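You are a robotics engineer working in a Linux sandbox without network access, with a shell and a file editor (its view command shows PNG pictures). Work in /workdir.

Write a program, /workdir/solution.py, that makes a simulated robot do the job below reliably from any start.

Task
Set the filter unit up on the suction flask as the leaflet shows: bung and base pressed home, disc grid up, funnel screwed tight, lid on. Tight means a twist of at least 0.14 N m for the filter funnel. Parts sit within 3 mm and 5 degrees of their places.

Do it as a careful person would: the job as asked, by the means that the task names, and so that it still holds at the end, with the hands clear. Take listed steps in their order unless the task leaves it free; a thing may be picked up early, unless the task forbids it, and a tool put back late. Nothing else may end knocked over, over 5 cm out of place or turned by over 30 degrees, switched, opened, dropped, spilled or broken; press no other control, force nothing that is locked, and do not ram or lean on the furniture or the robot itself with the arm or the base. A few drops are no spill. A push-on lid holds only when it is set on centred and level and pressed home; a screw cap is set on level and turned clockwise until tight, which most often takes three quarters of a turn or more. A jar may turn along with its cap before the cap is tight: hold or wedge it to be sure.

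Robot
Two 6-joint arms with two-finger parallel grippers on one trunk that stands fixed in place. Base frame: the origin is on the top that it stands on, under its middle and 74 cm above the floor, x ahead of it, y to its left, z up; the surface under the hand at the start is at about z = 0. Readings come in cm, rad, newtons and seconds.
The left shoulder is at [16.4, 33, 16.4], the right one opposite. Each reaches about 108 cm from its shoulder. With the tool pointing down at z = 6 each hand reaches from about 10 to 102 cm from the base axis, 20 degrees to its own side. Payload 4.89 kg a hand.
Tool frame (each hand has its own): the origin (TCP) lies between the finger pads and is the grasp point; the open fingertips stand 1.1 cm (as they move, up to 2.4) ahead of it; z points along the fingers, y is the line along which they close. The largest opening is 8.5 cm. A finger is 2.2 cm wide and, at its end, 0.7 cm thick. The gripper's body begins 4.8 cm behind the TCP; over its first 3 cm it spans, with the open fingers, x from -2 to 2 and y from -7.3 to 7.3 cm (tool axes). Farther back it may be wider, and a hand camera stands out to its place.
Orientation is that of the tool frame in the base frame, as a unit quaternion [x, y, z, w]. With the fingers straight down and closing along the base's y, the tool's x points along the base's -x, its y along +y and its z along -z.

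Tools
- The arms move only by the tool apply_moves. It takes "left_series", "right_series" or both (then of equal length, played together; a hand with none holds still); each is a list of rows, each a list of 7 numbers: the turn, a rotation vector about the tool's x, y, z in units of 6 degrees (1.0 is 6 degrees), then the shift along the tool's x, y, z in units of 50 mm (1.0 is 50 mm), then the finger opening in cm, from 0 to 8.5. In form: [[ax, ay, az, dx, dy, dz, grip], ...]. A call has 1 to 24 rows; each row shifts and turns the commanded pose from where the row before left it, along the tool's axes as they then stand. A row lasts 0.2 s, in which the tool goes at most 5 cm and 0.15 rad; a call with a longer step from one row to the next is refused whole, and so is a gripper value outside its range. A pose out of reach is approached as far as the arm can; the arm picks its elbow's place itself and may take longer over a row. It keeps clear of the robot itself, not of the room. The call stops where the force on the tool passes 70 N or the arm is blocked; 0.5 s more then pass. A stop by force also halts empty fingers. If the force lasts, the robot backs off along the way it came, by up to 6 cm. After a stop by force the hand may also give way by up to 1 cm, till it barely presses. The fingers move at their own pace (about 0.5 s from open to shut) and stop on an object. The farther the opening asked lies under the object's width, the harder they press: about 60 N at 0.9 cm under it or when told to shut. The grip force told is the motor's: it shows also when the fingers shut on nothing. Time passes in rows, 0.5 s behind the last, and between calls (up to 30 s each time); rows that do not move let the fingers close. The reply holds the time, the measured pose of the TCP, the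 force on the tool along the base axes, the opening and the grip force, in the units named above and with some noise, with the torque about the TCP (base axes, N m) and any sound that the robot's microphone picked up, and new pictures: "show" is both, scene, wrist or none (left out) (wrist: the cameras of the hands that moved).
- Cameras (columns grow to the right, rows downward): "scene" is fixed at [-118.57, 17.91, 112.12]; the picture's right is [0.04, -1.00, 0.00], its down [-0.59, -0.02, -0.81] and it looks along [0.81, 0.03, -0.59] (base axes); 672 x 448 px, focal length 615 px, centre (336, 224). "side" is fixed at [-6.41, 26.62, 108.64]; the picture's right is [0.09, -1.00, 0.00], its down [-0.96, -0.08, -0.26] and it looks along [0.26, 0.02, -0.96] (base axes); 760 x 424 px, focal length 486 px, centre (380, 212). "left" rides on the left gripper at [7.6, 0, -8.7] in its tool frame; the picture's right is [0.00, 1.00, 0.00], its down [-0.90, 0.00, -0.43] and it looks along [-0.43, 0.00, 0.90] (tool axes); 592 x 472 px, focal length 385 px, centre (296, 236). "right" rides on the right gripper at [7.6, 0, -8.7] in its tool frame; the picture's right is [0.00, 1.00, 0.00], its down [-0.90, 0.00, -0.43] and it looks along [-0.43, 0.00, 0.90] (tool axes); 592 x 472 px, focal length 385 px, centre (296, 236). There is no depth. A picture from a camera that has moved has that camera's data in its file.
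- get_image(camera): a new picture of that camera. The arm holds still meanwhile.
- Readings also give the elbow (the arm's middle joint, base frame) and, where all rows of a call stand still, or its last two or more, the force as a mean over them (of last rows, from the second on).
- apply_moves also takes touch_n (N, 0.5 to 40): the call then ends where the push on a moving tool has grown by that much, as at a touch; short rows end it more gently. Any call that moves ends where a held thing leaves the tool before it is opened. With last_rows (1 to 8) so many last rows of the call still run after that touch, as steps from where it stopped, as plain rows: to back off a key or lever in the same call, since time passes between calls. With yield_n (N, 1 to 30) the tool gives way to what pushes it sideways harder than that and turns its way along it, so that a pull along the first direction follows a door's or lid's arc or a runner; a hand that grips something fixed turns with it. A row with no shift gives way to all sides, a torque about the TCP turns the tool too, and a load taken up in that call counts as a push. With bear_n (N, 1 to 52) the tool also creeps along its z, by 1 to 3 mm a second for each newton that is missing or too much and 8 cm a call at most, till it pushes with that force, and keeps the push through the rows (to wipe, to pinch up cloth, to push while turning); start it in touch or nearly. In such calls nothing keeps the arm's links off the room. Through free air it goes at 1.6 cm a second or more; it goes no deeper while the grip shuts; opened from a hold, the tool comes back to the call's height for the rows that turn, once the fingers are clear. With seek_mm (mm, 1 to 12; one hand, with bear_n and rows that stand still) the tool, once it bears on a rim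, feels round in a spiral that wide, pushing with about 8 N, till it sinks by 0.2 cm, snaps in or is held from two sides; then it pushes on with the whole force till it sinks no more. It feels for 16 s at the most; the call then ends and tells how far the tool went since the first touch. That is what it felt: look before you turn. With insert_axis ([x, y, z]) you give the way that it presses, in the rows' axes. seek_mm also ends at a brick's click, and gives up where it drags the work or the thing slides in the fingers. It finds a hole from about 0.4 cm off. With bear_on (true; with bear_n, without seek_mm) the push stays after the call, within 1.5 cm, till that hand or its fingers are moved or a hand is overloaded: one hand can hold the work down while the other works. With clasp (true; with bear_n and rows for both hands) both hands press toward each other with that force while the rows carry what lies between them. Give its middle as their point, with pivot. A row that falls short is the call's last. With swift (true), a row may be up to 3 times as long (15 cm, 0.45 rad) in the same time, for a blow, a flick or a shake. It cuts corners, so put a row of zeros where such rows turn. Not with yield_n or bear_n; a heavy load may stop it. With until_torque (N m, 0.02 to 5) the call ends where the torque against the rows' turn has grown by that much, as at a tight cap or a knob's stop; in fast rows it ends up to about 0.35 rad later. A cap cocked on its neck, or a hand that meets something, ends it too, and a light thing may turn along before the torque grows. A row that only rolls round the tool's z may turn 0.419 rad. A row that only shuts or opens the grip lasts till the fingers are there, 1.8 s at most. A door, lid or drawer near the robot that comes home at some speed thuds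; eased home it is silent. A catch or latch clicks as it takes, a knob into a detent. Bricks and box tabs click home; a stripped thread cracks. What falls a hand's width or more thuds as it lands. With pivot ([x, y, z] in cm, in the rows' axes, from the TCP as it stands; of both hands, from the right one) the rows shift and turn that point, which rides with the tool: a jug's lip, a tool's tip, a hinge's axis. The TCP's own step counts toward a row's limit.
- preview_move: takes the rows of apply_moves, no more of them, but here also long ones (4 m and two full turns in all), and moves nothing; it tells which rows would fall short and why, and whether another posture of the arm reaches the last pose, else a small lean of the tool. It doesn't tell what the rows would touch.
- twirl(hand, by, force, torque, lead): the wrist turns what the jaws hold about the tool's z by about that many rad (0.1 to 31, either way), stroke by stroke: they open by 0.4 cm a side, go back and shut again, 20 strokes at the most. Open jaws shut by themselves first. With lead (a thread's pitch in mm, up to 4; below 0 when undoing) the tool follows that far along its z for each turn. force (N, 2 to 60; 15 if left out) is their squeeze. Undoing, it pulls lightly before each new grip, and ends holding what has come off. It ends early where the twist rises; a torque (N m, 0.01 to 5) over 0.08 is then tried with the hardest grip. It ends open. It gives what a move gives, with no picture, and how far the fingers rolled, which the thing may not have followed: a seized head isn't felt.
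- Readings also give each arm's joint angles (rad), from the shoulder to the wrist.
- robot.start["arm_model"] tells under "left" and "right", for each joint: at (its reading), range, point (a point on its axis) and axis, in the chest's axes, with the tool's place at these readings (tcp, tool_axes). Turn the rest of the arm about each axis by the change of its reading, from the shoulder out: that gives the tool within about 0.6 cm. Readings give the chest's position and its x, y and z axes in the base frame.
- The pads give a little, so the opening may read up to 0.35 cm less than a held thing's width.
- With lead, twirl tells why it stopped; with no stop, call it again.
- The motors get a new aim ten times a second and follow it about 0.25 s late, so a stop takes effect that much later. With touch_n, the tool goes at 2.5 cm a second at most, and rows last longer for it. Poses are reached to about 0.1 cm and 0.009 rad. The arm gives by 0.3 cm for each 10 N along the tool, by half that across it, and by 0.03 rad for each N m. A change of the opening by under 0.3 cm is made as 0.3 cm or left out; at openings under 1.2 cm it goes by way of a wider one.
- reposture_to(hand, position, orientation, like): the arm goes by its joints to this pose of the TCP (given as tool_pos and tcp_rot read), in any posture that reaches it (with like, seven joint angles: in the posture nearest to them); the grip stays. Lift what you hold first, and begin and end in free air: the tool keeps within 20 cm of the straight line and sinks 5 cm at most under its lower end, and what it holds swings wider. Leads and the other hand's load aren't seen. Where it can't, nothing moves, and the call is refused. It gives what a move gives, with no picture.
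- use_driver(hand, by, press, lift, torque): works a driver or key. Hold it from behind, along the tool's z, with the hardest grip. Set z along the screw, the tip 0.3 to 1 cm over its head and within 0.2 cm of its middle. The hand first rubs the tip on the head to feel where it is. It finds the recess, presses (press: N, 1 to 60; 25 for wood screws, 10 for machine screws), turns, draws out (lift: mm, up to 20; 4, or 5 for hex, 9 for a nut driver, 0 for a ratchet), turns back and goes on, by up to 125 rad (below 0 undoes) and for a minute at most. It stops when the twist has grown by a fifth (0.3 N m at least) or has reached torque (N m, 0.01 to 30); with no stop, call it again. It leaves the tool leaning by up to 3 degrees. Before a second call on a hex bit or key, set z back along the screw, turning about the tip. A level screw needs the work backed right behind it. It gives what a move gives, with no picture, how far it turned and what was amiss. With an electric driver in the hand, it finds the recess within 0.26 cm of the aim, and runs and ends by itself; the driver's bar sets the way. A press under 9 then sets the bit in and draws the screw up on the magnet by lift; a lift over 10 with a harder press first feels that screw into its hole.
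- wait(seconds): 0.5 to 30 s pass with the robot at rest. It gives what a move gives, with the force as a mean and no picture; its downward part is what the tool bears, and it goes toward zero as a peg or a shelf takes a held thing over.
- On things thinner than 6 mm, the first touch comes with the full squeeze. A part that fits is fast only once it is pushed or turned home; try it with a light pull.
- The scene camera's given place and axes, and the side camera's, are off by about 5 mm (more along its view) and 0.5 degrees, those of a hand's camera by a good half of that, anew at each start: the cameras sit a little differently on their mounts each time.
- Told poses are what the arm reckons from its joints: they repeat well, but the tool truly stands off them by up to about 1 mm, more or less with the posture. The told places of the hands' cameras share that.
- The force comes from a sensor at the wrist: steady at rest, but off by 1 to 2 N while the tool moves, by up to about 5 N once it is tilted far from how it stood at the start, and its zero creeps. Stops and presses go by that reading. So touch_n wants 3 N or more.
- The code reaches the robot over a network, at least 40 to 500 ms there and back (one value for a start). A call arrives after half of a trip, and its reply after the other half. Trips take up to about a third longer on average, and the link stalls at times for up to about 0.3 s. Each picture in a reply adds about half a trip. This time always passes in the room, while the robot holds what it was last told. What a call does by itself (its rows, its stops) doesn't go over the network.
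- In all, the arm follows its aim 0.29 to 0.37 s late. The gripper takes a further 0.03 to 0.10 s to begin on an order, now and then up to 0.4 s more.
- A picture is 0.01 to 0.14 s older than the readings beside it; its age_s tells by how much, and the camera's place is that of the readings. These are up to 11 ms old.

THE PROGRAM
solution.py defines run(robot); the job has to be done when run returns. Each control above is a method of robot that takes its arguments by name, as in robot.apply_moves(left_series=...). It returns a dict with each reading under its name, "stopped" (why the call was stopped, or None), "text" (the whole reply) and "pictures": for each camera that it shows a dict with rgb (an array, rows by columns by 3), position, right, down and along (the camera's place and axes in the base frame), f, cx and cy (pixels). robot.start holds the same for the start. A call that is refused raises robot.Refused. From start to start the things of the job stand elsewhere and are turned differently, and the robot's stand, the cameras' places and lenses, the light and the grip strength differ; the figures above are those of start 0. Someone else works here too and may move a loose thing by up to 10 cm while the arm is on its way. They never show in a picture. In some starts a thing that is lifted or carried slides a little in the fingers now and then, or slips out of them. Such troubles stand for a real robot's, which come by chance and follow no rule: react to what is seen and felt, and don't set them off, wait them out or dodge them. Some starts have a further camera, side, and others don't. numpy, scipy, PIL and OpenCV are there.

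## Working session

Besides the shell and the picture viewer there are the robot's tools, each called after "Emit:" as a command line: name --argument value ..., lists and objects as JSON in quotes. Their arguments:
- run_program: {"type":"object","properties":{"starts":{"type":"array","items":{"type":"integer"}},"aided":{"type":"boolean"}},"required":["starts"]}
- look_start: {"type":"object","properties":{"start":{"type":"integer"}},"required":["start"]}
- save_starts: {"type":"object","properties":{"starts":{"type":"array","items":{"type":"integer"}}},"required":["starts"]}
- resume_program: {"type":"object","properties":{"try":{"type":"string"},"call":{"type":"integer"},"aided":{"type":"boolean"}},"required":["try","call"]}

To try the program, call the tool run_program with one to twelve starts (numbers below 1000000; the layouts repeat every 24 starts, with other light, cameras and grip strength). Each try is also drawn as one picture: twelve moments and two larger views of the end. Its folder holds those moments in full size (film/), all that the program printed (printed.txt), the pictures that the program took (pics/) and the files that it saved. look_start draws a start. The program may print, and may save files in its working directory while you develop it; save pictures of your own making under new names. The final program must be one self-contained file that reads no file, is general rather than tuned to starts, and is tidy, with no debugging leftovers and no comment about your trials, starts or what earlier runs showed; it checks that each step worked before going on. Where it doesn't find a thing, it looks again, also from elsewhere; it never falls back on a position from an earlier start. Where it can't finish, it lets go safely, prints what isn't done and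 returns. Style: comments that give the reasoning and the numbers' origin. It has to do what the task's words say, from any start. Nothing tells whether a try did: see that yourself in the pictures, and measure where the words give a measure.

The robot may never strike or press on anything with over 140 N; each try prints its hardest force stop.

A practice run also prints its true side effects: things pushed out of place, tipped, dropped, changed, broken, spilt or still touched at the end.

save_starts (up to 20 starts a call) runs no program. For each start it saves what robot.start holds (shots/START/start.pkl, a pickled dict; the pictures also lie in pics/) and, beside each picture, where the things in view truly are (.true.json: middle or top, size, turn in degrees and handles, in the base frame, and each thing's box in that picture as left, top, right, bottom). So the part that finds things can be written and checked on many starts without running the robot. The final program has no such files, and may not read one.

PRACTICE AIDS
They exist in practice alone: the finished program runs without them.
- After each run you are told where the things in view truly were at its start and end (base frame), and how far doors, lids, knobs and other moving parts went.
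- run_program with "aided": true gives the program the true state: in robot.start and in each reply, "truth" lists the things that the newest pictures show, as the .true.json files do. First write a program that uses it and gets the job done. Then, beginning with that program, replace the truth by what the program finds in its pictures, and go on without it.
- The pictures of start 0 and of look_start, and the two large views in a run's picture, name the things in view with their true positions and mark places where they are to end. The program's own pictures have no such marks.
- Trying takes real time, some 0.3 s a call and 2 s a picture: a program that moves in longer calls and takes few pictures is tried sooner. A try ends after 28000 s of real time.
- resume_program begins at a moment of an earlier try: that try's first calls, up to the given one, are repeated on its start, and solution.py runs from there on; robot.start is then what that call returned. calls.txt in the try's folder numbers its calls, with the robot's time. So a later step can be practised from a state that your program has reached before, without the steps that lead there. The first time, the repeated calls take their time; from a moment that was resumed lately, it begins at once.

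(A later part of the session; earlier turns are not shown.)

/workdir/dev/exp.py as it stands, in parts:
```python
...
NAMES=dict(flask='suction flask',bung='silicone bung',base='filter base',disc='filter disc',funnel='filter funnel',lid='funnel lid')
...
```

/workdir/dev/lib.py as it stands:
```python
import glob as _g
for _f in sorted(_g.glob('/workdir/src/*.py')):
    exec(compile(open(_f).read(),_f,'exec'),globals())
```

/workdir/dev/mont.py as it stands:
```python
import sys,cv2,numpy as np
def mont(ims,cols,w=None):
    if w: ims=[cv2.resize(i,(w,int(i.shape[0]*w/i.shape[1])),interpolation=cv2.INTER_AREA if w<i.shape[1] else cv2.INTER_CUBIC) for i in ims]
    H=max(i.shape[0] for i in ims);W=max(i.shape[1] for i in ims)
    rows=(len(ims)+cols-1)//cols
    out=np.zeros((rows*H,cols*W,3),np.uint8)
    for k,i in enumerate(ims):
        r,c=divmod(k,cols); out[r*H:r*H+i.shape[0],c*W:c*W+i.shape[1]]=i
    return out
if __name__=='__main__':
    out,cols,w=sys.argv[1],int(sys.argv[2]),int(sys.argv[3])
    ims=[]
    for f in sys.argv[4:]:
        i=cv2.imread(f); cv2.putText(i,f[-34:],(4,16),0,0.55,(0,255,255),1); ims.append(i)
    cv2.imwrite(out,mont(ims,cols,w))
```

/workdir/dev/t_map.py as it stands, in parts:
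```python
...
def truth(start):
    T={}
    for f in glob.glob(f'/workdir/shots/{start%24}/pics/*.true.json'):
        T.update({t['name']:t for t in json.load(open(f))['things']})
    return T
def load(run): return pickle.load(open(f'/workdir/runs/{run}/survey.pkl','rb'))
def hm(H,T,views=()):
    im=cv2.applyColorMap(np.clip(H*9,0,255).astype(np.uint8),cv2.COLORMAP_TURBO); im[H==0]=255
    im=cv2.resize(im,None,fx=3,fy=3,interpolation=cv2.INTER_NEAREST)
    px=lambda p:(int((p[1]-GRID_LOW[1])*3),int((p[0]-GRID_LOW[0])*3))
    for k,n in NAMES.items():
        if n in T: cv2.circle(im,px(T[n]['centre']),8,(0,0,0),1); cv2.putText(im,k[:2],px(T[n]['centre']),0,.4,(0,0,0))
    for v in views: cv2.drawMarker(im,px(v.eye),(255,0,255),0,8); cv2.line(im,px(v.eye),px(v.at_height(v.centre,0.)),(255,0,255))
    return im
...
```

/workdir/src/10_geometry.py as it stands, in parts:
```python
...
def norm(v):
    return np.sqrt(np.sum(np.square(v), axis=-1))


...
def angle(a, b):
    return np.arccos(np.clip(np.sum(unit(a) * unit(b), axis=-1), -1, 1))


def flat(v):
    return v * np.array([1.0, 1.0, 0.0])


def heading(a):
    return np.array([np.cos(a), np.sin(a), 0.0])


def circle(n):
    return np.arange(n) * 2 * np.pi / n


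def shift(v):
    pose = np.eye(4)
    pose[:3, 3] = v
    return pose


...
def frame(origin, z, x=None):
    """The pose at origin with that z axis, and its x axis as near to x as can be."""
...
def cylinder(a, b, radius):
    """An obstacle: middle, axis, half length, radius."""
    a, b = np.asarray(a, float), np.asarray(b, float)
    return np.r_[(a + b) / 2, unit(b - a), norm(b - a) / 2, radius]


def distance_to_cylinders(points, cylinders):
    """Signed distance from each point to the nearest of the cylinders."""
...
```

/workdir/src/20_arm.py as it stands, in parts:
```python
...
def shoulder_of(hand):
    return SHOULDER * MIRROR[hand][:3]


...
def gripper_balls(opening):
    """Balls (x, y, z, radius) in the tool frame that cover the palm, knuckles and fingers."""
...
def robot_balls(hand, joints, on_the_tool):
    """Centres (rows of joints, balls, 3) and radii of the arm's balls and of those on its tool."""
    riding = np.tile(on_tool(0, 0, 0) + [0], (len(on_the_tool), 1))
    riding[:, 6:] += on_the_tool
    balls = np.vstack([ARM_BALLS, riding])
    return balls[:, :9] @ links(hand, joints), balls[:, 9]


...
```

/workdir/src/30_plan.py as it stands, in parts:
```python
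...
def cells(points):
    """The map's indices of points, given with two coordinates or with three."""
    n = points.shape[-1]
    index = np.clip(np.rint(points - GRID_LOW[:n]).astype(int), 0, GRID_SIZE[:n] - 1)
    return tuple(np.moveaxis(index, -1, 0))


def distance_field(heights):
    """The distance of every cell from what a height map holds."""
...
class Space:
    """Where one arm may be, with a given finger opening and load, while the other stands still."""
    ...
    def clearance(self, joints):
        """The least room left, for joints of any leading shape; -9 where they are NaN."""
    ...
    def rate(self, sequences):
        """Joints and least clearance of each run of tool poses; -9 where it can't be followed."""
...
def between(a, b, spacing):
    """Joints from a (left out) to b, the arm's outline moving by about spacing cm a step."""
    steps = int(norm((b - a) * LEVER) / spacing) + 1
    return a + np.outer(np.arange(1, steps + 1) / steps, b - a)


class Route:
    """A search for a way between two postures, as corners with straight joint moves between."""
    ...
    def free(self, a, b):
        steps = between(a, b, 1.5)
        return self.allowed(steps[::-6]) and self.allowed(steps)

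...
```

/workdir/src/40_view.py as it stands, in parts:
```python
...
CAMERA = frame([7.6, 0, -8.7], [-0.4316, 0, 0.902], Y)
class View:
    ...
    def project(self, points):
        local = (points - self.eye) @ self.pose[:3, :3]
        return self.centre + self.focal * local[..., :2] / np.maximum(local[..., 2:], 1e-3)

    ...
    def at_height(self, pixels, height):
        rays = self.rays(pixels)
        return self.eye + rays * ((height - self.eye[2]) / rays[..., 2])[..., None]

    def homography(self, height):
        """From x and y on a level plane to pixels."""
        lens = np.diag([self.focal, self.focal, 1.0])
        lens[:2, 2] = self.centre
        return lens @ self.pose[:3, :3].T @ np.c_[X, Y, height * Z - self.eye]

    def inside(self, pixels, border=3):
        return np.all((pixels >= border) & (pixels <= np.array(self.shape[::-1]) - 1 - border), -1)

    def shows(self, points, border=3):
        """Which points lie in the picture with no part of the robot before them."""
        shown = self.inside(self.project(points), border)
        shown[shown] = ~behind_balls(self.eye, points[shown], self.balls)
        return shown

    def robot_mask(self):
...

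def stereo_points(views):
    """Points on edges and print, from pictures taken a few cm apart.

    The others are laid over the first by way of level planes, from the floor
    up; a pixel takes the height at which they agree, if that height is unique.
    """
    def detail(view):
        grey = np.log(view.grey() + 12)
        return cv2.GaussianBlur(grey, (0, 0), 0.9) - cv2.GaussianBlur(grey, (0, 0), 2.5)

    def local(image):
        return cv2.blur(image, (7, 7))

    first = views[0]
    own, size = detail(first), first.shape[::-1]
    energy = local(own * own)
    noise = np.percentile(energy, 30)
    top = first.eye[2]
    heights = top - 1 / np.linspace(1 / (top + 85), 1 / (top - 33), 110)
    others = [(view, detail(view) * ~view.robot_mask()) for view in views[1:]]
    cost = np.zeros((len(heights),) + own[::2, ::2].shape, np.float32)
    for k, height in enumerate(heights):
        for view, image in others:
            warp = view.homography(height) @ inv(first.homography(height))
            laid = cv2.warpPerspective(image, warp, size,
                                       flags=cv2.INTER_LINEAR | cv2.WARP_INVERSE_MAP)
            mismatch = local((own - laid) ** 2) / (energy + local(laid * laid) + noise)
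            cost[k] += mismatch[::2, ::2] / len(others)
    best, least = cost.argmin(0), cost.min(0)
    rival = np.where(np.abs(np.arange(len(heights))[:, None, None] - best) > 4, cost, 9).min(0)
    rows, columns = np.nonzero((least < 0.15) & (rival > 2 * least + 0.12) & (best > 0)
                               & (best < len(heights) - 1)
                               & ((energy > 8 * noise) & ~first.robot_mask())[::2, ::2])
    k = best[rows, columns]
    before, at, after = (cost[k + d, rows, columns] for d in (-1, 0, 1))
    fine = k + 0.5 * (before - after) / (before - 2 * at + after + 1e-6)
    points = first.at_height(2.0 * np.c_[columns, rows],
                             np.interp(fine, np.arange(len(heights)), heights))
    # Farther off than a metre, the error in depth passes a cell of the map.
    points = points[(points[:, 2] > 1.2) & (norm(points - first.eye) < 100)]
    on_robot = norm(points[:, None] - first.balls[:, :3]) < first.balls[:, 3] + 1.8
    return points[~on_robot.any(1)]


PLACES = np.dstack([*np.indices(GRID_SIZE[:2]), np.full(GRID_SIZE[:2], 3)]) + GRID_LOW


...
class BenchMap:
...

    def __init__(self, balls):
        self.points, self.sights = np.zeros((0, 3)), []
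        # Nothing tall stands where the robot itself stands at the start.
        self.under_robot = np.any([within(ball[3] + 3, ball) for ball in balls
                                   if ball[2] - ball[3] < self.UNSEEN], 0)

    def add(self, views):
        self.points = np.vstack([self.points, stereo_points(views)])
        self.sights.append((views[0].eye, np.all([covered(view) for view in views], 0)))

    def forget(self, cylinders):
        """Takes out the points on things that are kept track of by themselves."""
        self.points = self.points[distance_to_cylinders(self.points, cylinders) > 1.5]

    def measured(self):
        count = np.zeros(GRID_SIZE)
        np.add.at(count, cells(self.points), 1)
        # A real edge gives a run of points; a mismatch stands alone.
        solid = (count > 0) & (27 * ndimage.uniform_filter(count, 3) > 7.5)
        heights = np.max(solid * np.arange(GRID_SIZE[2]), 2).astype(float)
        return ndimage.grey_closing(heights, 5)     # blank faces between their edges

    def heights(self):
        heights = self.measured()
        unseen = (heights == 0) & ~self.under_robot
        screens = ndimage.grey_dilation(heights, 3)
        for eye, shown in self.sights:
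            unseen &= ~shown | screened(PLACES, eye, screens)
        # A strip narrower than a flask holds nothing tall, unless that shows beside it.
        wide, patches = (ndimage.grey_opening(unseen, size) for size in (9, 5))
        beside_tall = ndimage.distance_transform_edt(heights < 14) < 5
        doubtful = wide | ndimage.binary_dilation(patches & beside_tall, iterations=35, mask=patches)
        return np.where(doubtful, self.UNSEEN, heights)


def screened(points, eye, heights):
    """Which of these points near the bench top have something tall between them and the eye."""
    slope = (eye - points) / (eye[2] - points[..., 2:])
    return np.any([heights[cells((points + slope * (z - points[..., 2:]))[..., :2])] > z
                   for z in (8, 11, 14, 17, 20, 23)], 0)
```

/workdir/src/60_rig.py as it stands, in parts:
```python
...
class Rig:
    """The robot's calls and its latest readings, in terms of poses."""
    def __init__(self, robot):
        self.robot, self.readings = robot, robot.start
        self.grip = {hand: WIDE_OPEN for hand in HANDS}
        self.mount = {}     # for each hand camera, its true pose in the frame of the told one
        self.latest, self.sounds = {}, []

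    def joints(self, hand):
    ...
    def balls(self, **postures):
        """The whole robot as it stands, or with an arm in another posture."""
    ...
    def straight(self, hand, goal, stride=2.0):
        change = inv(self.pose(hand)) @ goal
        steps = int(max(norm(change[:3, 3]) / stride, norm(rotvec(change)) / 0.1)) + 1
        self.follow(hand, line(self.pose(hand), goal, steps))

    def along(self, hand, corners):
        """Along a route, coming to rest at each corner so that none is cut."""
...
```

Emit:
run_program --starts '[3,8,9,12]' --aided true

```text
start 3: the program ran to its end; ended at 148 s after 94 calls; force stops 0; side effects: none; picture: runs/019_start3/film.png
truly, at the start (base frame, cm): suction flask middle [69.9, -38.0, 5.5], turned -39.0 degrees; filter disc middle [39.2, -41.0, 0.5], turned 97.0 degrees; funnel lid middle [15.1, -24.3, 1.3], turned 51.0 degrees; silicone bung middle [45.7, -35.4, 1.4], turned -127.0 degrees; filter base middle [54.9, -24.1, 2.8], turned 128.0 degrees; filter funnel middle [32.3, -29.3, 2.8], turned -99.0 degrees; filter leaflet middle [32.8, -63.1, 13.3], turned 133.0 degrees; stem holder middle [61.2, -47.0, 1.8], turned 135.0 degrees; green oxygen sensor middle [16.5, -1.0, 4.3], turned 135.0 degrees; blue acidity sensor middle [14.0, 1.6, 4.3], turned 135.0 degrees; yellow turbidity sensor middle [11.5, 4.1, 4.3], turned 135.0 degrees; red conductivity sensor middle [8.9, 6.6, 4.3], turned 135.0 degrees; sensor holder middle [9.9, 5.7, 2.5], turned 135.0 degrees; wiper shaft middle [6.4, 9.2, 5.5], turned 135.0 degrees
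truly, at the end (base frame, cm): suction flask middle [69.9, -38.0, 5.5], turned -39.0 degrees; filter disc middle [39.2, -41.0, 0.5], turned 97.0 degrees; funnel lid middle [15.1, -24.3, 1.3], turned 51.0 degrees; silicone bung middle [45.7, -35.4, 1.4], turned -127.0 degrees; filter base middle [54.9, -24.1, 2.8], turned 128.0 degrees; filter funnel middle [32.3, -29.3, 2.8], turned -99.0 degrees
10 rlrlrrlrllrrlr 131 25

start 8: the program ran to its end; ended at 139 s after 88 calls; force stops 0; side effects: none; picture: runs/019_start8/film.png
truly, at the start (base frame, cm): suction flask middle [20.6, -32.4, 5.5], turned -45.0 degrees; filter disc middle [-2.9, -23.8, 0.5], turned -111.0 degrees; funnel lid middle [44.2, -48.1, 1.3], turned -85.0 degrees; silicone bung middle [10.2, -26.3, 1.4], turned 23.0 degrees; filter base middle [17.4, -14.7, 2.8], turned -144.0 degrees; filter funnel middle [25.7, -50.7, 2.8], turned -175.0 degrees; filter leaflet middle [39.2, -6.4, 13.3], turned -55.0 degrees; stem holder middle [6.0, -13.1, 1.8], turned -45.0 degrees
truly, at the end (base frame, cm): suction flask middle [20.6, -32.4, 5.5], turned -45.0 degrees; filter disc middle [-2.9, -23.8, 0.5], turned -111.0 degrees; funnel lid middle [44.2, -48.1, 1.3], turned -85.0 degrees; silicone bung middle [10.2, -26.3, 1.4], turned 23.0 degrees; filter base middle [17.4, -14.7, 2.8], turned -144.0 degrees; filter funnel middle [25.7, -50.7, 2.8], turned -175.0 degrees
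10 rlrrllrrllrrr 119 22

start 9: the program ran to its end; ended at 137 s after 80 calls; force stops 0; side effects: none; picture: runs/019_start9/film.png
truly, at the start (base frame, cm): suction flask middle [38.8, -27.0, 5.5], turned -143.0 degrees; filter disc middle [24.4, -21.8, 0.5], turned 85.0 degrees; funnel lid middle [20.5, -38.6, 1.3], turned -18.0 degrees; silicone bung middle [39.4, -42.6, 1.4], turned 98.0 degrees; filter base middle [25.9, -4.8, 2.8], turned 110.0 degrees; filter funnel middle [29.6, -58.5, 2.8], turned -108.0 degrees; filter leaflet middle [51.2, -4.1, 13.3], turned -52.0 degrees; green oxygen sensor middle [61.2, -62.6, 4.3], turned -45.0 degrees
truly, at the end (base frame, cm): suction flask middle [38.8, -27.0, 5.5], turned -143.0 degrees; filter disc middle [24.4, -21.8, 0.5], turned 85.0 degrees; funnel lid middle [20.5, -38.6, 1.3], turned -18.0 degrees; silicone bung middle [39.4, -42.6, 1.4], turned 98.0 degrees; filter base middle [25.9, -4.8, 2.8], turned 110.0 degrees; filter funnel middle [29.6, -58.5, 2.8], turned -108.0 degrees
10 lrlrlrllrlrr 114 20

start 12: the program ran to its end; ended at 147 s after 84 calls; force stops 0; side effects: pressed on wj permeameter leaflet with the arm or base; picture: runs/019_start12/film.png
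truly, at the start (base frame, cm): suction flask middle [30.4, -20.1, 5.5], turned -45.0 degrees; filter disc middle [25.3, -12.5, 0.5], turned 162.0 degrees; funnel lid middle [28.6, -35.9, 1.3], turned -135.0 degrees; silicone bung middle [33.6, -57.5, 1.4], turned 0.0 degrees; filter base middle [14.7, -16.8, 2.8], turned 51.0 degrees; filter funnel middle [17.5, -28.7, 2.8], turned -24.0 degrees; filter leaflet middle [53.9, -12.6, 13.3], turned -28.0 degrees; green oxygen sensor middle [54.2, -55.6, 4.3], turned -45.0 degrees; blue acidity sensor middle [56.7, -58.1, 4.3], turned -45.0 degrees; yellow turbidity sensor middle [59.3, -60.7, 4.3], turned -45.0 degrees
truly, at the end (base frame, cm): suction flask middle [30.4, -20.1, 5.5], turned -45.0 degrees; filter disc middle [25.3, -12.5, 0.5], turned 162.0 degrees; funnel lid middle [28.6, -35.9, 1.3], turned -135.0 degrees; silicone bung middle [33.6, -57.5, 1.4], turned 0.0 degrees; filter base middle [14.7, -16.8, 2.8], turned 51.0 degrees; filter funnel middle [17.5, -28.7, 2.8], turned -24.0 degrees
SETBACK stopped in row 6 (left hand): the arm was blocked (upper arm on something outside); the commanded pose is now the measured one
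10 lrlrlrlrllrl 121 21
```

```bash
cd /workdir && cat > dev/t_map2.py <<'E'
from t_map import *
S=load(sys.argv[1]); T=truth(int(sys.argv[1].split('start')[1])); b=S['bench']
print(S['j0'],S['joints'],S['focus'])
im=hm(b.heights(),T,S['views'][4::3]); m=b.measured()
unseen=(m==0)
for eye,sh in b.sights: unseen&=~sh|screened(PLACES,eye,ndimage.grey_dilation(m,3))
im2=hm(np.where(unseen,np.where(b.under_robot,12,28),m),T)
for h in HANDS:
    c,r=robot_balls(h,S['joints'][h],gripper_balls(8.5))
    for p,q in zip(c[0],r):
        if p[2]-q<27: cv2.circle(im,(int((p[1]-GRID_LOW[1])*3),int((p[0]-GRID_LOW[0])*3)),int(q*3),(0,0,0))
V=S['views']
cv2.imwrite('/workdir/v/map.png',mont([im,im2,V[2].rgb[...,::-1],V[3].rgb[...,::-1]],2))
E
cd dev && python3 t_map2.py 019_start12
```

```text
{'left': array([ 0.75, -0.19,  1.2 ,  1.01,  1.57, -1.6 ]), 'right': array([-1.28, -0.63,  1.4 ,  0.76,  1.57,  1.86])} {'left': array([ 1.07, -0.5 ,  1.38,  0.6 ,  1.35,  0.7 ]), 'right': array([ 0.97, -0.63,  1.4 ,  0.76,  1.57, -2.17])} [ 19.49 -36.42   8.  ]
```

View /workdir/v/map.png

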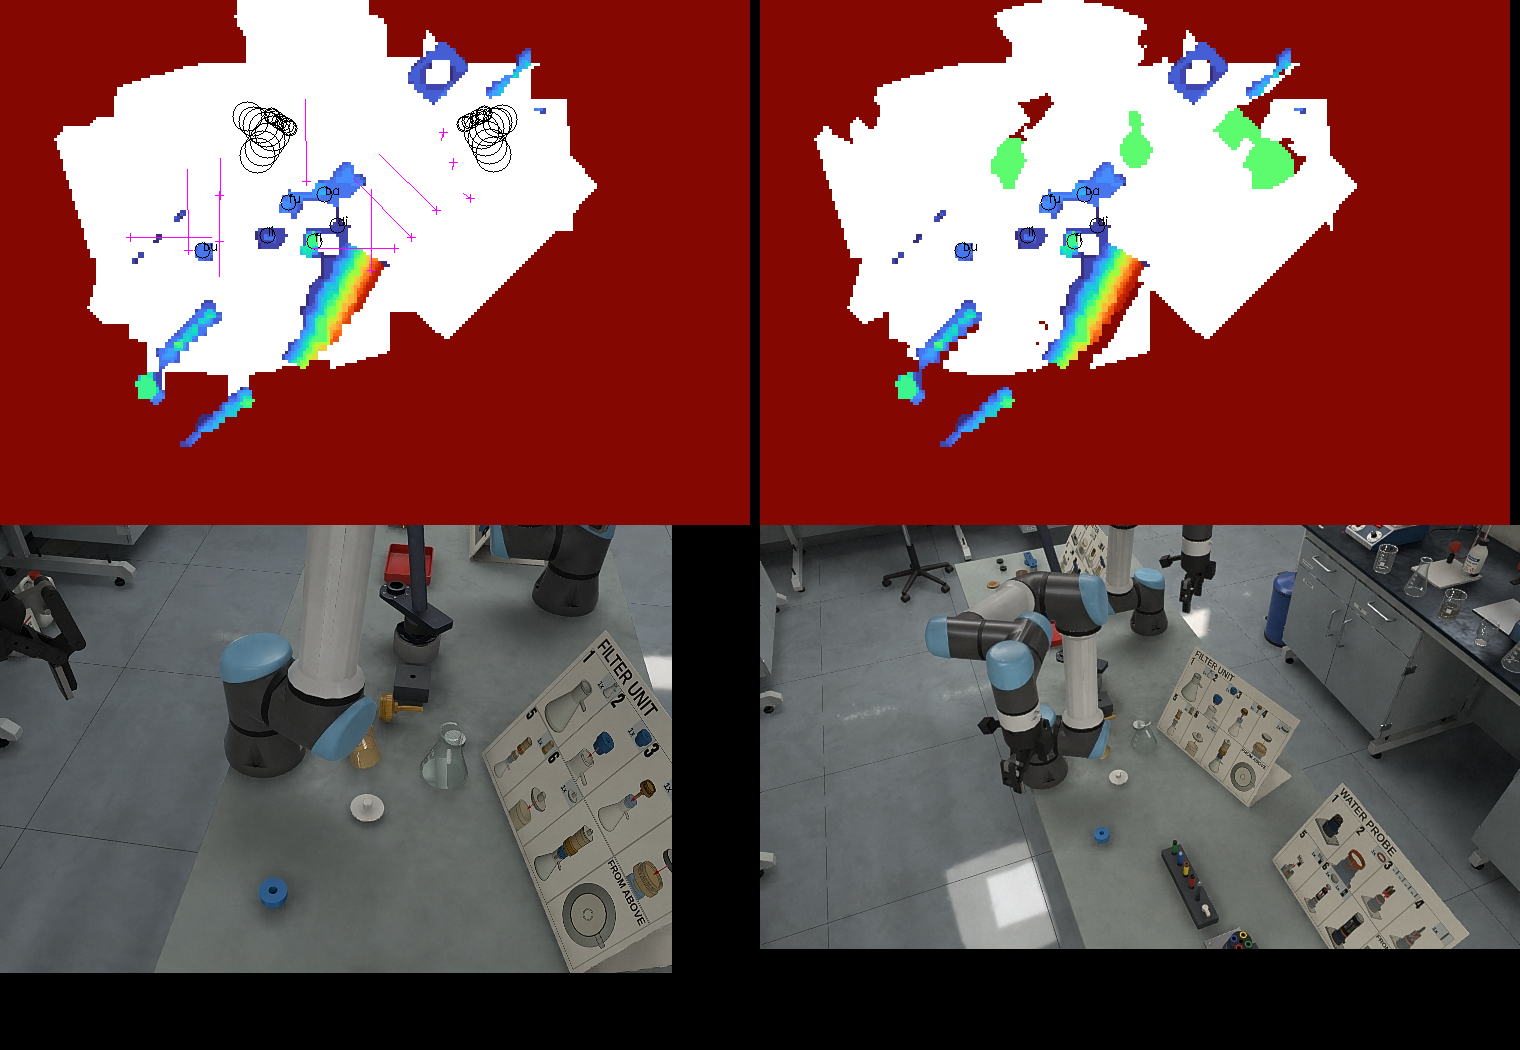

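```bash
cd /workdir/dev && cat > t_map3.py <<'E'
from t_map import *
S=load(sys.argv[1]); V=S['views'][4:]; ims=[]
tg=np.array(eval(sys.argv[2]),float)
for k in range(0,len(V)-2,3):
    v=V[k]
    if not v.inside(v.project(tg),-30): continue
    P=stereo_points(V[k:k+3]); im=v.rgb[...,::-1].copy(); m=v.robot_mask(); im[m]=(im[m]*.8+[0,0,30]).astype(np.uint8)
    col=cv2.applyColorMap(np.clip(P[:,2]*9,0,255).astype(np.uint8)[None],cv2.COLORMAP_TURBO)[0] if len(P) else []
    for p,c in zip(v.project(P),col): cv2.circle(im,tuple(int(x) for x in p),1,tuple(int(x) for x in c),-1)
    cv2.drawMarker(im,tuple(int(x) for x in v.project(tg)),(255,0,255)); ims.append(im)
cv2.imwrite('/workdir/v/map.png',mont(ims,3,500))
E
python3 t_map3.py 019_start12 "[-5,48,14]"
```

```text
(no output)
```

View /workdir/v/map.png

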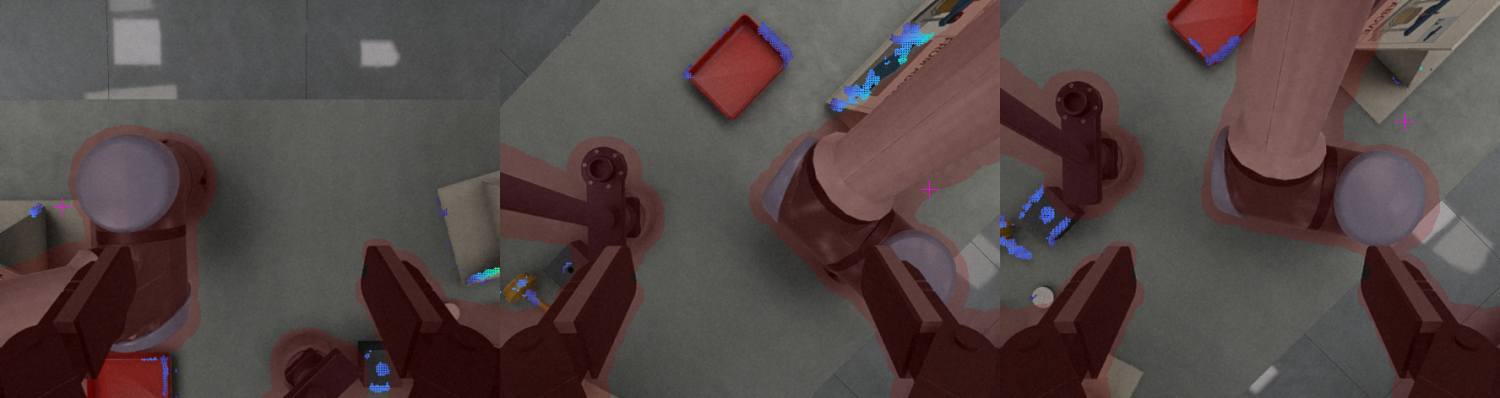

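```bash
cd /workdir && python3 - <<'E'
s=open('src/40_view.py').read()
i=s.index('def stereo_points')
s=s[:i]+'''def detail(view):
    """The picture's fine pattern, its local energy, and the energy of mere grain."""
    grey = np.log(view.grey() + 12)
    pattern = cv2.GaussianBlur(grey, (0, 0), 0.9) - cv2.GaussianBlur(grey, (0, 0), 2.5)
    energy = cv2.blur(pattern * pattern, (7, 7))
    return pattern, energy, np.percentile(energy, 30)


def stereo(views):
    """Points on edges and print, from pictures taken a few cm apart.

    The others are laid over the first by way of level planes, from the floor
    up; a pixel takes the height at which they agree, if that height is unique.
    Also gives, for every second pixel, the greatest height that it may have.
    """
    first = views[0]
    own, energy, grain = detail(first)
    top = first.eye[2]
    heights = top - 1 / np.linspace(1 / (top + 85), 1 / (top - 33), 110)
    others = [(view, detail(view)[0] * ~view.robot_mask()) for view in views[1:]]
    cost = np.zeros((len(heights),) + own[::2, ::2].shape, np.float32)
    for k, height in enumerate(heights):
        for view, image in others:
            warp = view.homography(height) @ inv(first.homography(height))
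            laid = cv2.warpPerspective(image, warp, first.shape[::-1],
                                       flags=cv2.INTER_LINEAR | cv2.WARP_INVERSE_MAP)
            mismatch = cv2.blur((own - laid) ** 2, (7, 7))
            mismatch /= energy + cv2.blur(laid * laid, (7, 7)) + grain
            cost[k] += mismatch[::2, ::2] / len(others)
    index = np.arange(len(heights))[:, None, None]
    best, least = cost.argmin(0), cost.min(0)
    ceiling = np.where(least < 0.35, heights[np.max(index * (cost < least + 0.1), 0)], 99.0)
    rival = np.where(np.abs(index - best) > 4, cost, 9).min(0)
    rows, columns = np.nonzero((least < 0.15) & (rival > 2 * least + 0.12) & (best > 0)
                               & (best < len(heights) - 1)
                               & ((energy > 8 * grain) & ~first.robot_mask())[::2, ::2])
    k = best[rows, columns]
    before, at, after = (cost[k + d, rows, columns] for d in (-1, 0, 1))
    fine = k + 0.5 * (before - after) / (before - 2 * at + after + 1e-6)
    points = first.at_height(2.0 * np.c_[columns, rows], np.interp(fine, index.ravel(), heights))
    # Farther off than a metre, the error in depth passes a cell of the map.
    points = points[(points[:, 2] > 1.2) & (norm(points - first.eye) < 100)]
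    on_robot = norm(points[:, None] - first.balls[:, :3]) < first.balls[:, 3] + 1.8
    return points[~on_robot.any(1)], ceiling


PLACES = np.dstack([*np.indices(GRID_SIZE[:2]), np.zeros(GRID_SIZE[:2])]) + GRID_LOW
# From just under a shoulder's housing to just over a standing leaflet.
LEVELS = np.arange(9.0, 28.0, 2.0)
VOXELS = (PLACES[:, :, None] + LEVELS[:, None] * Z).astype(np.float32)


def within(radius, point):
    """The map's cells round a point."""
    return norm(PLACES[..., :2] - point[:2]) < radius


class BenchMap:
    """What stands on the bench, as heights.

    Stereo alone misses too much. So the space that the arms sweep counts as
    occupied until a picture has looked through it, onto something plain or
    onto something that is measured to lie farther on.
    """

    def __init__(self):
        self.points = np.zeros((0, 3))
        self.doubt = np.ones(VOXELS.shape[:3], bool)
        self.tries = np.zeros(VOXELS.shape[:3], int)

    def add(self, views):
        first = views[0]
        _, energy, grain = detail(first)
        ceiling = 99.0
        if len(views) > 1:
            points, ceiling = stereo(views)
            self.points = np.vstack([self.points, points])
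        robot = first.robot_mask()[::2, ::2]
        ceiling = np.where((energy[::2, ::2] > 6 * grain) & ~robot, ceiling, 0.0)
        ceiling = ndimage.grey_dilation(ceiling, 5)     # allows for the error in the camera's pose
        open_ones = np.argwhere(self.doubt)
        pixels = first.project(VOXELS[self.doubt])
        inside = first.inside(pixels, 6)
        columns, rows = (pixels[inside] / 2).astype(int).T
        where = tuple(open_ones[inside].T)
        self.tries[where] += ~robot[rows, columns]
        self.doubt[where] = robot[rows, columns] | (LEVELS[where[2]] < ceiling[rows, columns])
        # Nothing else can be where the robot is, nor in the rim that its mask hides.
        for ball in first.balls[first.balls[:, 2] - first.balls[:, 3] < LEVELS[-1]]:
            near = within(ball[3] + 3, ball)
            self.doubt[near] &= norm(VOXELS[near] - ball[:3]) > ball[3] + 3

    def forget(self, cylinders):
        """Takes out the things that are kept track of by themselves."""
        self.points = self.points[distance_to_cylinders(self.points, cylinders) > 1.5]
        self.doubt[self.doubt] = distance_to_cylinders(VOXELS[self.doubt], cylinders) > 3

    def measured(self):
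        count = np.zeros(GRID_SIZE)
        np.add.at(count, cells(self.points), 1)
        # A real edge gives a run of points; a mismatch stands alone.
        solid = (count > 0) & (27 * ndimage.uniform_filter(count, 3) > 7.5)
        heights = np.max(solid * np.arange(GRID_SIZE[2]), 2).astype(float)
        return ndimage.grey_closing(heights, 5)     # blank faces between their edges

    def heights(self):
        return np.maximum(self.measured(), np.max(self.doubt * LEVELS, 2))
'''
open('src/40_view.py','w').write(s)
E
cat > dev/t_map2.py <<'E'
from t_map import *
ims=[]
for run in sys.argv[1:]:
    S=load(run); T=truth(int(run.split('start')[1])); V=S['views']
    b=BenchMap(); t=time.time()
    for v in V[:4]: b.add([v])
    for k in range(S['n']): b.add(V[4+3*k:7+3*k])
    print(time.time()-t)
    im=hm(b.heights(),T,V[4::3][:S['n']])
    for h in HANDS:
        c,r=robot_balls(h,S['j0'][h],gripper_balls(8.5))
        for p,q in zip(c[0],r):
            if p[2]-q<12: cv2.circle(im,(int((p[1]-GRID_LOW[1])*3),int((p[0]-GRID_LOW[0])*3)),int(q*3),(0,0,0))
    ims.append(im)
cv2.imwrite('/workdir/v/map.png',mont(ims,2))
E
cd dev && python3 t_map2.py 019_start12 019_start3 019_start8 017_start0
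```

```text
8.765268564224243
8.40420937538147
7.670828819274902
6.695458173751831
```

View /workdir/v/map.png

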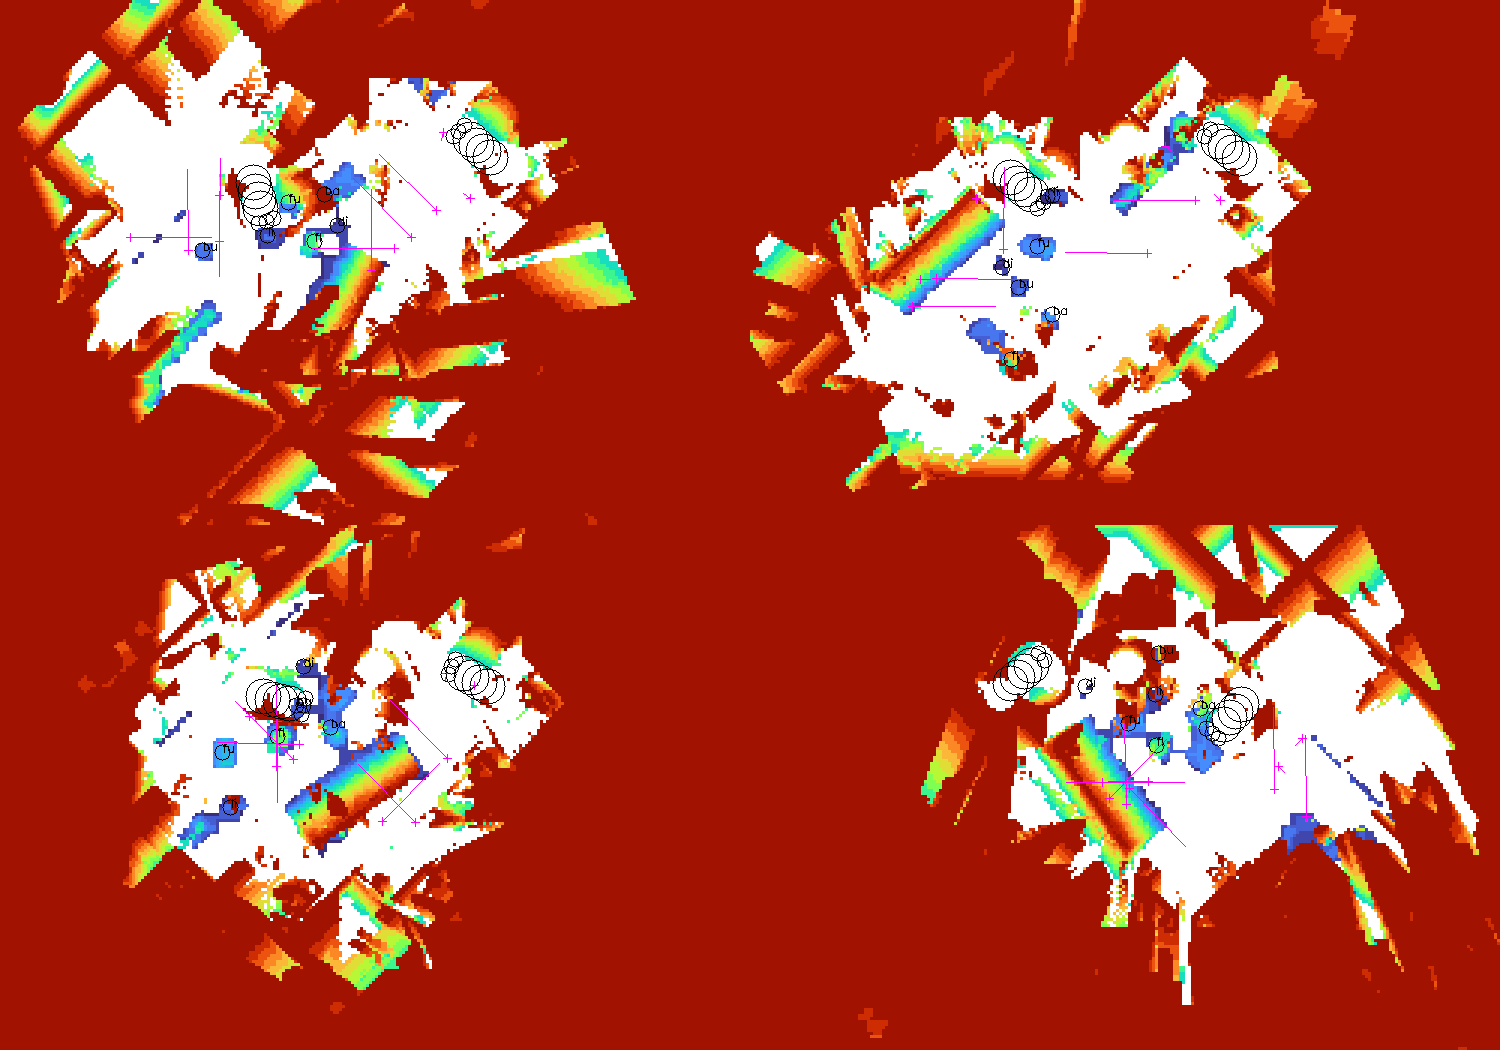

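```bash
cd /workdir && python3 - <<'E'
s=open('src/40_view.py').read()
i=s.index('    def heights(self):')
s=s[:i]+'''    def standing(self):
        """The doubtful voxels that could rest on others: nothing floats, and little overhangs."""
        standing, measured = self.doubt.copy(), self.measured()
        for k in range(1, len(LEVELS)):
            below = standing[..., k - 1] | (measured >= LEVELS[k - 1])
            standing[..., k] &= ndimage.distance_transform_edt(~below) <= 2
        return standing

    def heights(self):
        return np.maximum(self.measured(), np.max(self.standing() * LEVELS, 2))
'''
open('src/40_view.py','w').write(s)
E
cd dev && python3 t_map2.py 019_start12 019_start3 019_start8 017_start0
```

```text
8.324997425079346
9.288683891296387
7.425148963928223
6.851585865020752
```

View /workdir/v/map.png

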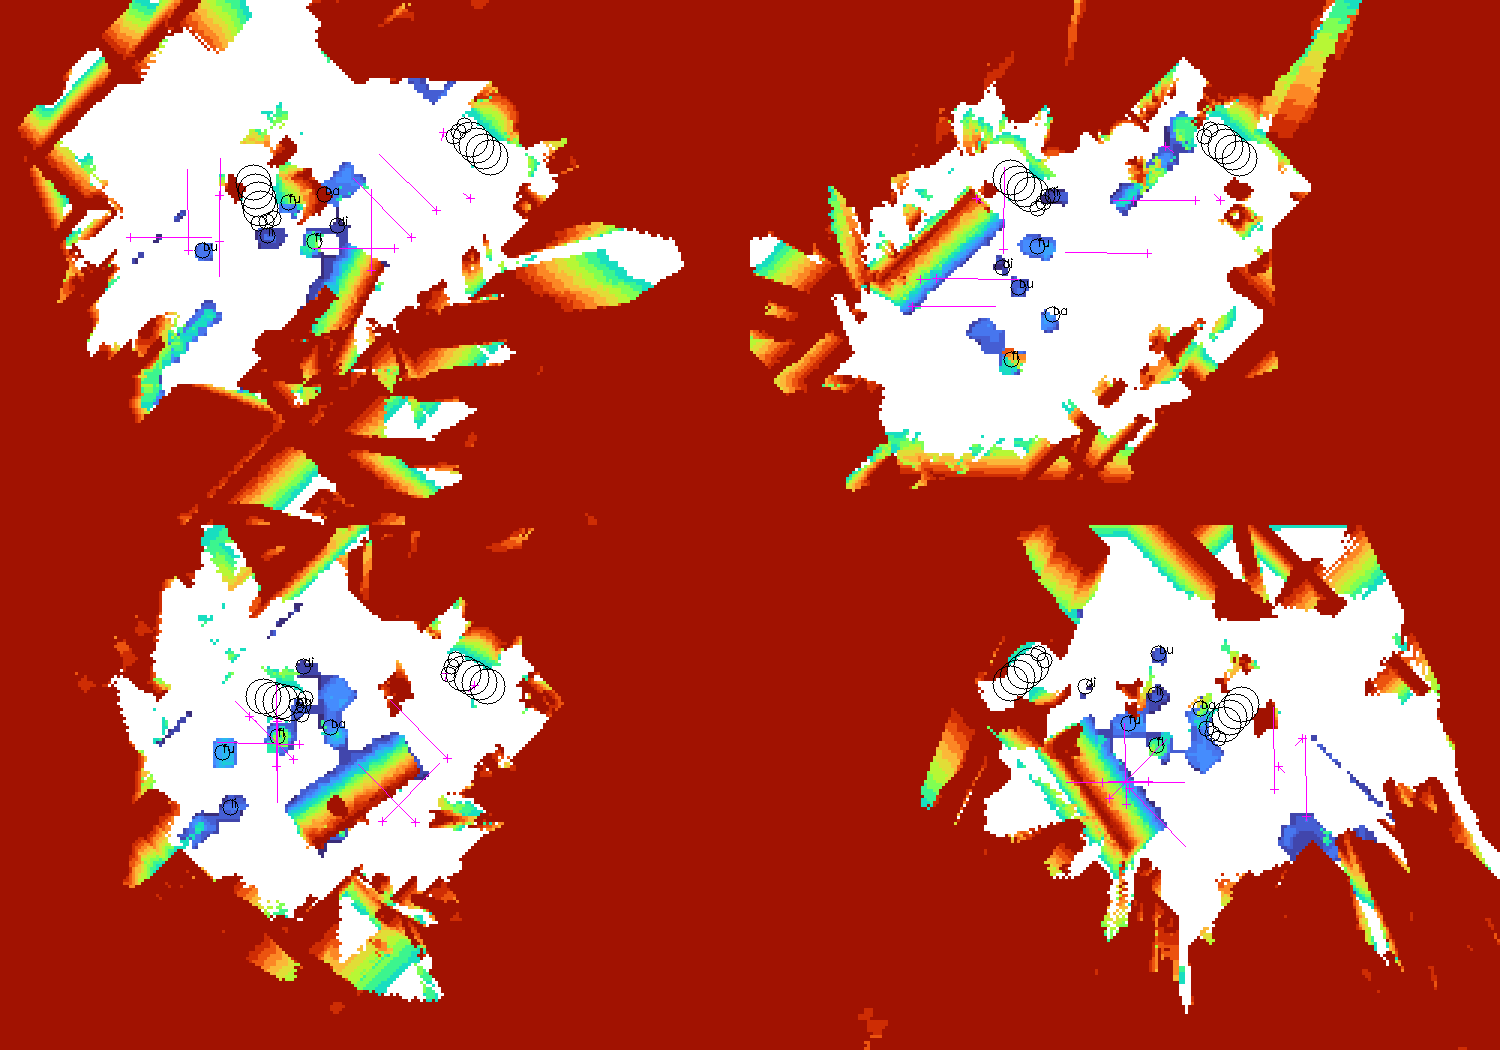

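```bash
cd /workdir && python3 - <<'E'
s=open('src/40_view.py').read()
i=s.index('    def __init__(self):\n        self.points')
s=s[:i]+'''    def __init__(self, balls):
        self.points = np.zeros((0, 3))
        self.doubt = np.ones(VOXELS.shape[:3], bool)
        self.tries = np.zeros(VOXELS.shape[:3], int)
        self.flask_found = False
        # Nothing else is where the robot starts, nor in the rim that its mask always hides.
        for ball in balls:
            near = within(ball[3] + 2.5, ball)
            self.doubt[near] &= norm(VOXELS[near] - ball[:3]) > ball[3] + 2.5

    def look_through(self, view, ceiling=99.0):
        _, energy, grain = detail(view)
        robot = view.robot_mask()[::2, ::2]
        ceiling = np.where((energy[::2, ::2] > 6 * grain) & ~robot, ceiling, 0.0)
        ceiling = ndimage.grey_dilation(ceiling, 5)     # allows for the error in the camera's pose
        pixels = view.project(VOXELS[self.doubt])
        inside = view.inside(pixels, 6)
        columns, rows = (pixels[inside] / 2).astype(int).T
        where = tuple(np.argwhere(self.doubt)[inside].T)
        self.tries[where] += ~robot[rows, columns] & (view.name in HANDS)
        self.doubt[where] = robot[rows, columns] | (LEVELS[where[2]] < ceiling[rows, columns])

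    def add(self, views):
        points, ceiling = stereo(views)
        self.points = np.vstack([self.points, points])
        self.look_through(views[0], ceiling)
        for view in views[1:]:
            self.look_through(view)

    def forget(self, cylinders):
        """Takes out the things that are kept track of by themselves."""
        self.points = self.points[distance_to_cylinders(self.points, cylinders) > 1.5]
        self.doubt[self.doubt] = distance_to_cylinders(VOXELS[self.doubt], cylinders) > 4

    def measured(self):
        count = np.zeros(GRID_SIZE)
        np.add.at(count, cells(self.points), 1)
        # A real edge gives a run of points; a mismatch stands alone.
        solid = (count > 0) & (27 * ndimage.uniform_filter(count, 3) > 7.5)
        heights = np.max(solid * np.arange(GRID_SIZE[2]), 2).astype(float)
        return ndimage.grey_closing(heights, 5)     # blank faces between their edges

    def suspect(self, measured):
        """The doubtful voxels that could rest on others: nothing floats, and little overhangs."""
        suspect = self.doubt.copy()
        if self.flask_found:
            # The flask is the one slim thing that is tall enough to matter and hard to measure.
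            islands = ndimage.label(suspect[..., 0] | (measured >= LEVELS[0]), np.ones((3, 3)))[0]
            suspect[..., 0] &= np.bincount(islands.ravel())[islands] > 90
        for k in range(1, len(LEVELS)):
            suspect[..., k] &= ndimage.binary_dilation(suspect[..., k - 1], iterations=2)
        return suspect & (LEVELS > measured[..., None])

    def heights(self):
        measured = self.measured()
        return np.maximum(measured, np.max(self.suspect(measured) * LEVELS, 2))
'''
open('src/40_view.py','w').write(s)
E
cat > src/70_survey.py <<'E'
# ---------------------------------------------------------------------------
# Looking the bench over.
# ---------------------------------------------------------------------------

LOOKOUT = 72.0      # height of the wrist while surveying: the fingers stay 20 cm above a leaflet


def covered(view, points):
    """Which points a view shows well inside its picture, and near enough to make things out."""
    return view.shows(points, 25) & (norm(points - view.eye) < 85)


def pan_toward(hand, point):
    """About the first joint's angle that brings the hand over a point."""
    offset = point * MIRROR[hand][:3] - SHOULDER
    return np.arctan2(offset[1], offset[0]) - 0.3


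def stations(hand, pans):
    """Triples of tool poses, a few cm apart, that need no turn of the first joint between."""
    triples = []
    for pan, reach, bearing, lean in itertools.product(
            pans, (14, 25, 37, 49, 60), circle(8), (0.05, 0.45, 0.8)):
        out = heading(pan) * MIRROR[hand][:3]
        side = heading(pan + np.pi / 2) * MIRROR[hand][:3]
        gaze = np.sin(lean) * heading(bearing) - np.cos(lean) * Z
        pose = frame(np.zeros(3), gaze, heading(bearing + np.pi / 2)) @ inv(CAMERA)
        wrist = flat(shoulder_of(hand)) + WRIST_SIDE * side + reach * out + LOOKOUT * Z
        pose[:3, 3] = wrist + TOOL_LINK * pose[:3, 2]
        triples.append([pose, shift(5.5 * out) @ pose, shift(7 * Z - 2 * out) @ pose])
    return np.array(triples)


class Survey:
    """Takes the hand cameras to wherever they show the most of what is still to be seen."""

    def __init__(self, rig, bench, space_of):
        self.rig, self.bench, self.space_of = rig, bench, space_of
        self.views, self.times_seen = [], np.zeros(GRID_SIZE[:2])

    def needs(self, wanted):
        """Sample points on ground not seen as often as wanted, and in doubtful space; and weights."""
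        ground = np.clip(wanted - self.times_seen, 0, 2)[::4, ::4] * 16
        # A small patch of doubt beside a shoulder keeps the whole arm from turning.
        matters = wanted ** 2 + 12 * sum(within(24, shoulder_of(hand)) for hand in HANDS)
        air = self.bench.suspect(self.bench.measured()) * 0.7 ** self.bench.tries
        air = (air * matters[..., None])[::2, ::2, ::4] * [2, 1, 0.5]
        return (np.vstack([PLACES[::4, ::4][ground > 0], VOXELS[::2, ::2, ::4][air > 0.6]]),
                np.r_[ground[ground > 0], air[air > 0.6]])

    def offers(self, space, points, weights, toward):
        """The stations that would show enough, each with its worth."""
        hand, now = space.hand, self.rig.joints(space.hand)
        pans = [now[0]]
        if toward is not None:
            facing = pan_toward(hand, toward)
            pans += list(np.arange(min(now[0], facing - 0.9), max(now[0], facing + 1.0), 0.45))
        triples = stations(hand, pans)
        joints, room = space.rate(triples)
        fit = room > min(0.3, space.clearance(now) - 0.05)
        trial = copy.copy(self.rig.latest[hand])
        for poses, q in zip(triples[fit], joints[fit]):
            trial.pose, trial.balls = poses[0] @ CAMERA, self.rig.balls(**{hand: q[0]})
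            gain = weights @ covered(trial, points)
            if gain > 150 and not any(norm(view.eye - trial.eye) < 10 and angle(
                    view.pose[:3, 2], trial.pose[:3, 2]) < 0.3 for view in self.views):
                yield gain / (1 + norm((q[0] - now) * LEVER) / 600), space, q

    def visit_best(self, wanted, toward):
        """One more station; False if none helps. Without toward, the first joints stay put."""
        rig, needs = self.rig, self.needs(wanted)
        offers = [offer for hand in HANDS for offer in self.offers(self.space_of(hand), *needs, toward)]
        for _, space, triple in sorted(offers, key=lambda offer: -offer[0]):
            route = Route(space, rig.joints(space.hand), triple[0], 2.5)
            if route.free(route.start, route.goal):
                views = []
                for joints in triple:
                    rig.along(space.hand, [rig.joints(space.hand), joints])
                    views.append(rig.look(space.hand))
                self.bench.add(views)
                self.views.append(views[0])
                self.times_seen += covered(views[0], PLACES)
                return True
        return False

    def cover(self, wanted, most, toward=None):
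        """Visits stations until each cell was seen as often as wanted says."""
        for _ in range(most):
            if not self.visit_best(wanted, toward):
                break
        for camera in self.rig.fixed_cameras:
            self.bench.look_through(self.rig.look(camera))
E
python3 - <<'E'
s=open('/workdir/src/60_rig.py').read()
s=s.replace("        self.latest, self.sounds = {}, []\n","""        self.fixed_cameras = [name for name in robot.start["pictures"] if name not in HANDS]
        self.latest, self.sounds = {}, []
""")
open('/workdir/src/60_rig.py','w').write(s)
E
cat > solution.py <<'E'
import sys; sys.path.insert(0,'/workdir/dev')
from exp import *
def run(robot):
    t0=time.time()
    rig=Rig(robot); allv=[]
    look=rig.look
    def look2(c): v=look(c); allv.append(v); return v
    rig.look=look2
    bench=BenchMap(rig.balls())
    for h in HANDS:
        P=rig.pose(h); P[2,3]=LOOKOUT-TOOL_LINK; rig.straight(h,P,4); bench.look_through(rig.look(h))
    for c in rig.fixed_cameras: bench.look_through(rig.look(c))
    v=rig.latest['scene']; focus=v.at_height(v.centre,8.)
    wanted=within(40,focus)*1.+within(60,focus)
    hf=[bench.measured]; obs=[]; Hs=[]; ns=[]; js=[]
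    sv=Survey(rig,bench,lambda h:Space(h,rig.joints(OTHER[h]),obs,distance_field(hf[0]()),8.5))
    def note(): Hs.append(bench.heights()); ns.append(len(sv.views)); js.append({h:rig.joints(h) for h in HANDS})
    sv.cover(wanted,10); note(); hf[0]=bench.heights
    try:
        sv.cover(wanted,3,focus); note()
        T={t['name']:t for t in robot.start['truth']}
        if NAMES['flask'] in T:
            c=flat(np.array(T[NAMES['flask']]['centre'])); obs+=[cylinder(c,c+9*Z,5),cylinder(c,c+11*Z,2.5)]; bench.forget(obs)
        bench.flask_found=True
        sv.cover(wanted,6,focus)
    except Setback as e: print('SETBACK',e)
    note()
    pickle.dump(dict(views=allv,stations=sv.views,bench=bench,js=js,Hs=Hs,focus=focus,ns=ns,seen=sv.times_seen,op={h:rig.readings[h+'_opening'] for h in HANDS}),open('survey.pkl','wb'))
    print(ns,''.join(v.name[0] for v in sv.views),round(time.time()-t0),round(time.process_time()))
E
cp solution.py dev/s_survey.py
cat > dev/t_map2.py <<'E'
from t_map import *
ims=[]
which=eval(sys.argv[1])
for run in sys.argv[2:]:
    S=load(run); T=truth(int(run.split('start')[1]))
    for k in which:
        im=hm(S['Hs'][k],T,S['stations'][:S['ns'][k]])
        for h in HANDS:
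            c,r=robot_balls(h,S['js'][k][h],gripper_balls(8.5))
            for p,q in zip(c[0],r):
                if p[2]-q<12: cv2.circle(im,(int((p[1]-GRID_LOW[1])*3),int((p[0]-GRID_LOW[0])*3)),int(q*3),(0,0,0))
        im=im[30:470,50:700].copy(); cv2.putText(im,run,(5,20),0,.7,(255,255,255),2); ims.append(im)
cv2.imwrite('/workdir/v/map.png',mont(ims,3,520))
E
```

```text
(no output)
```

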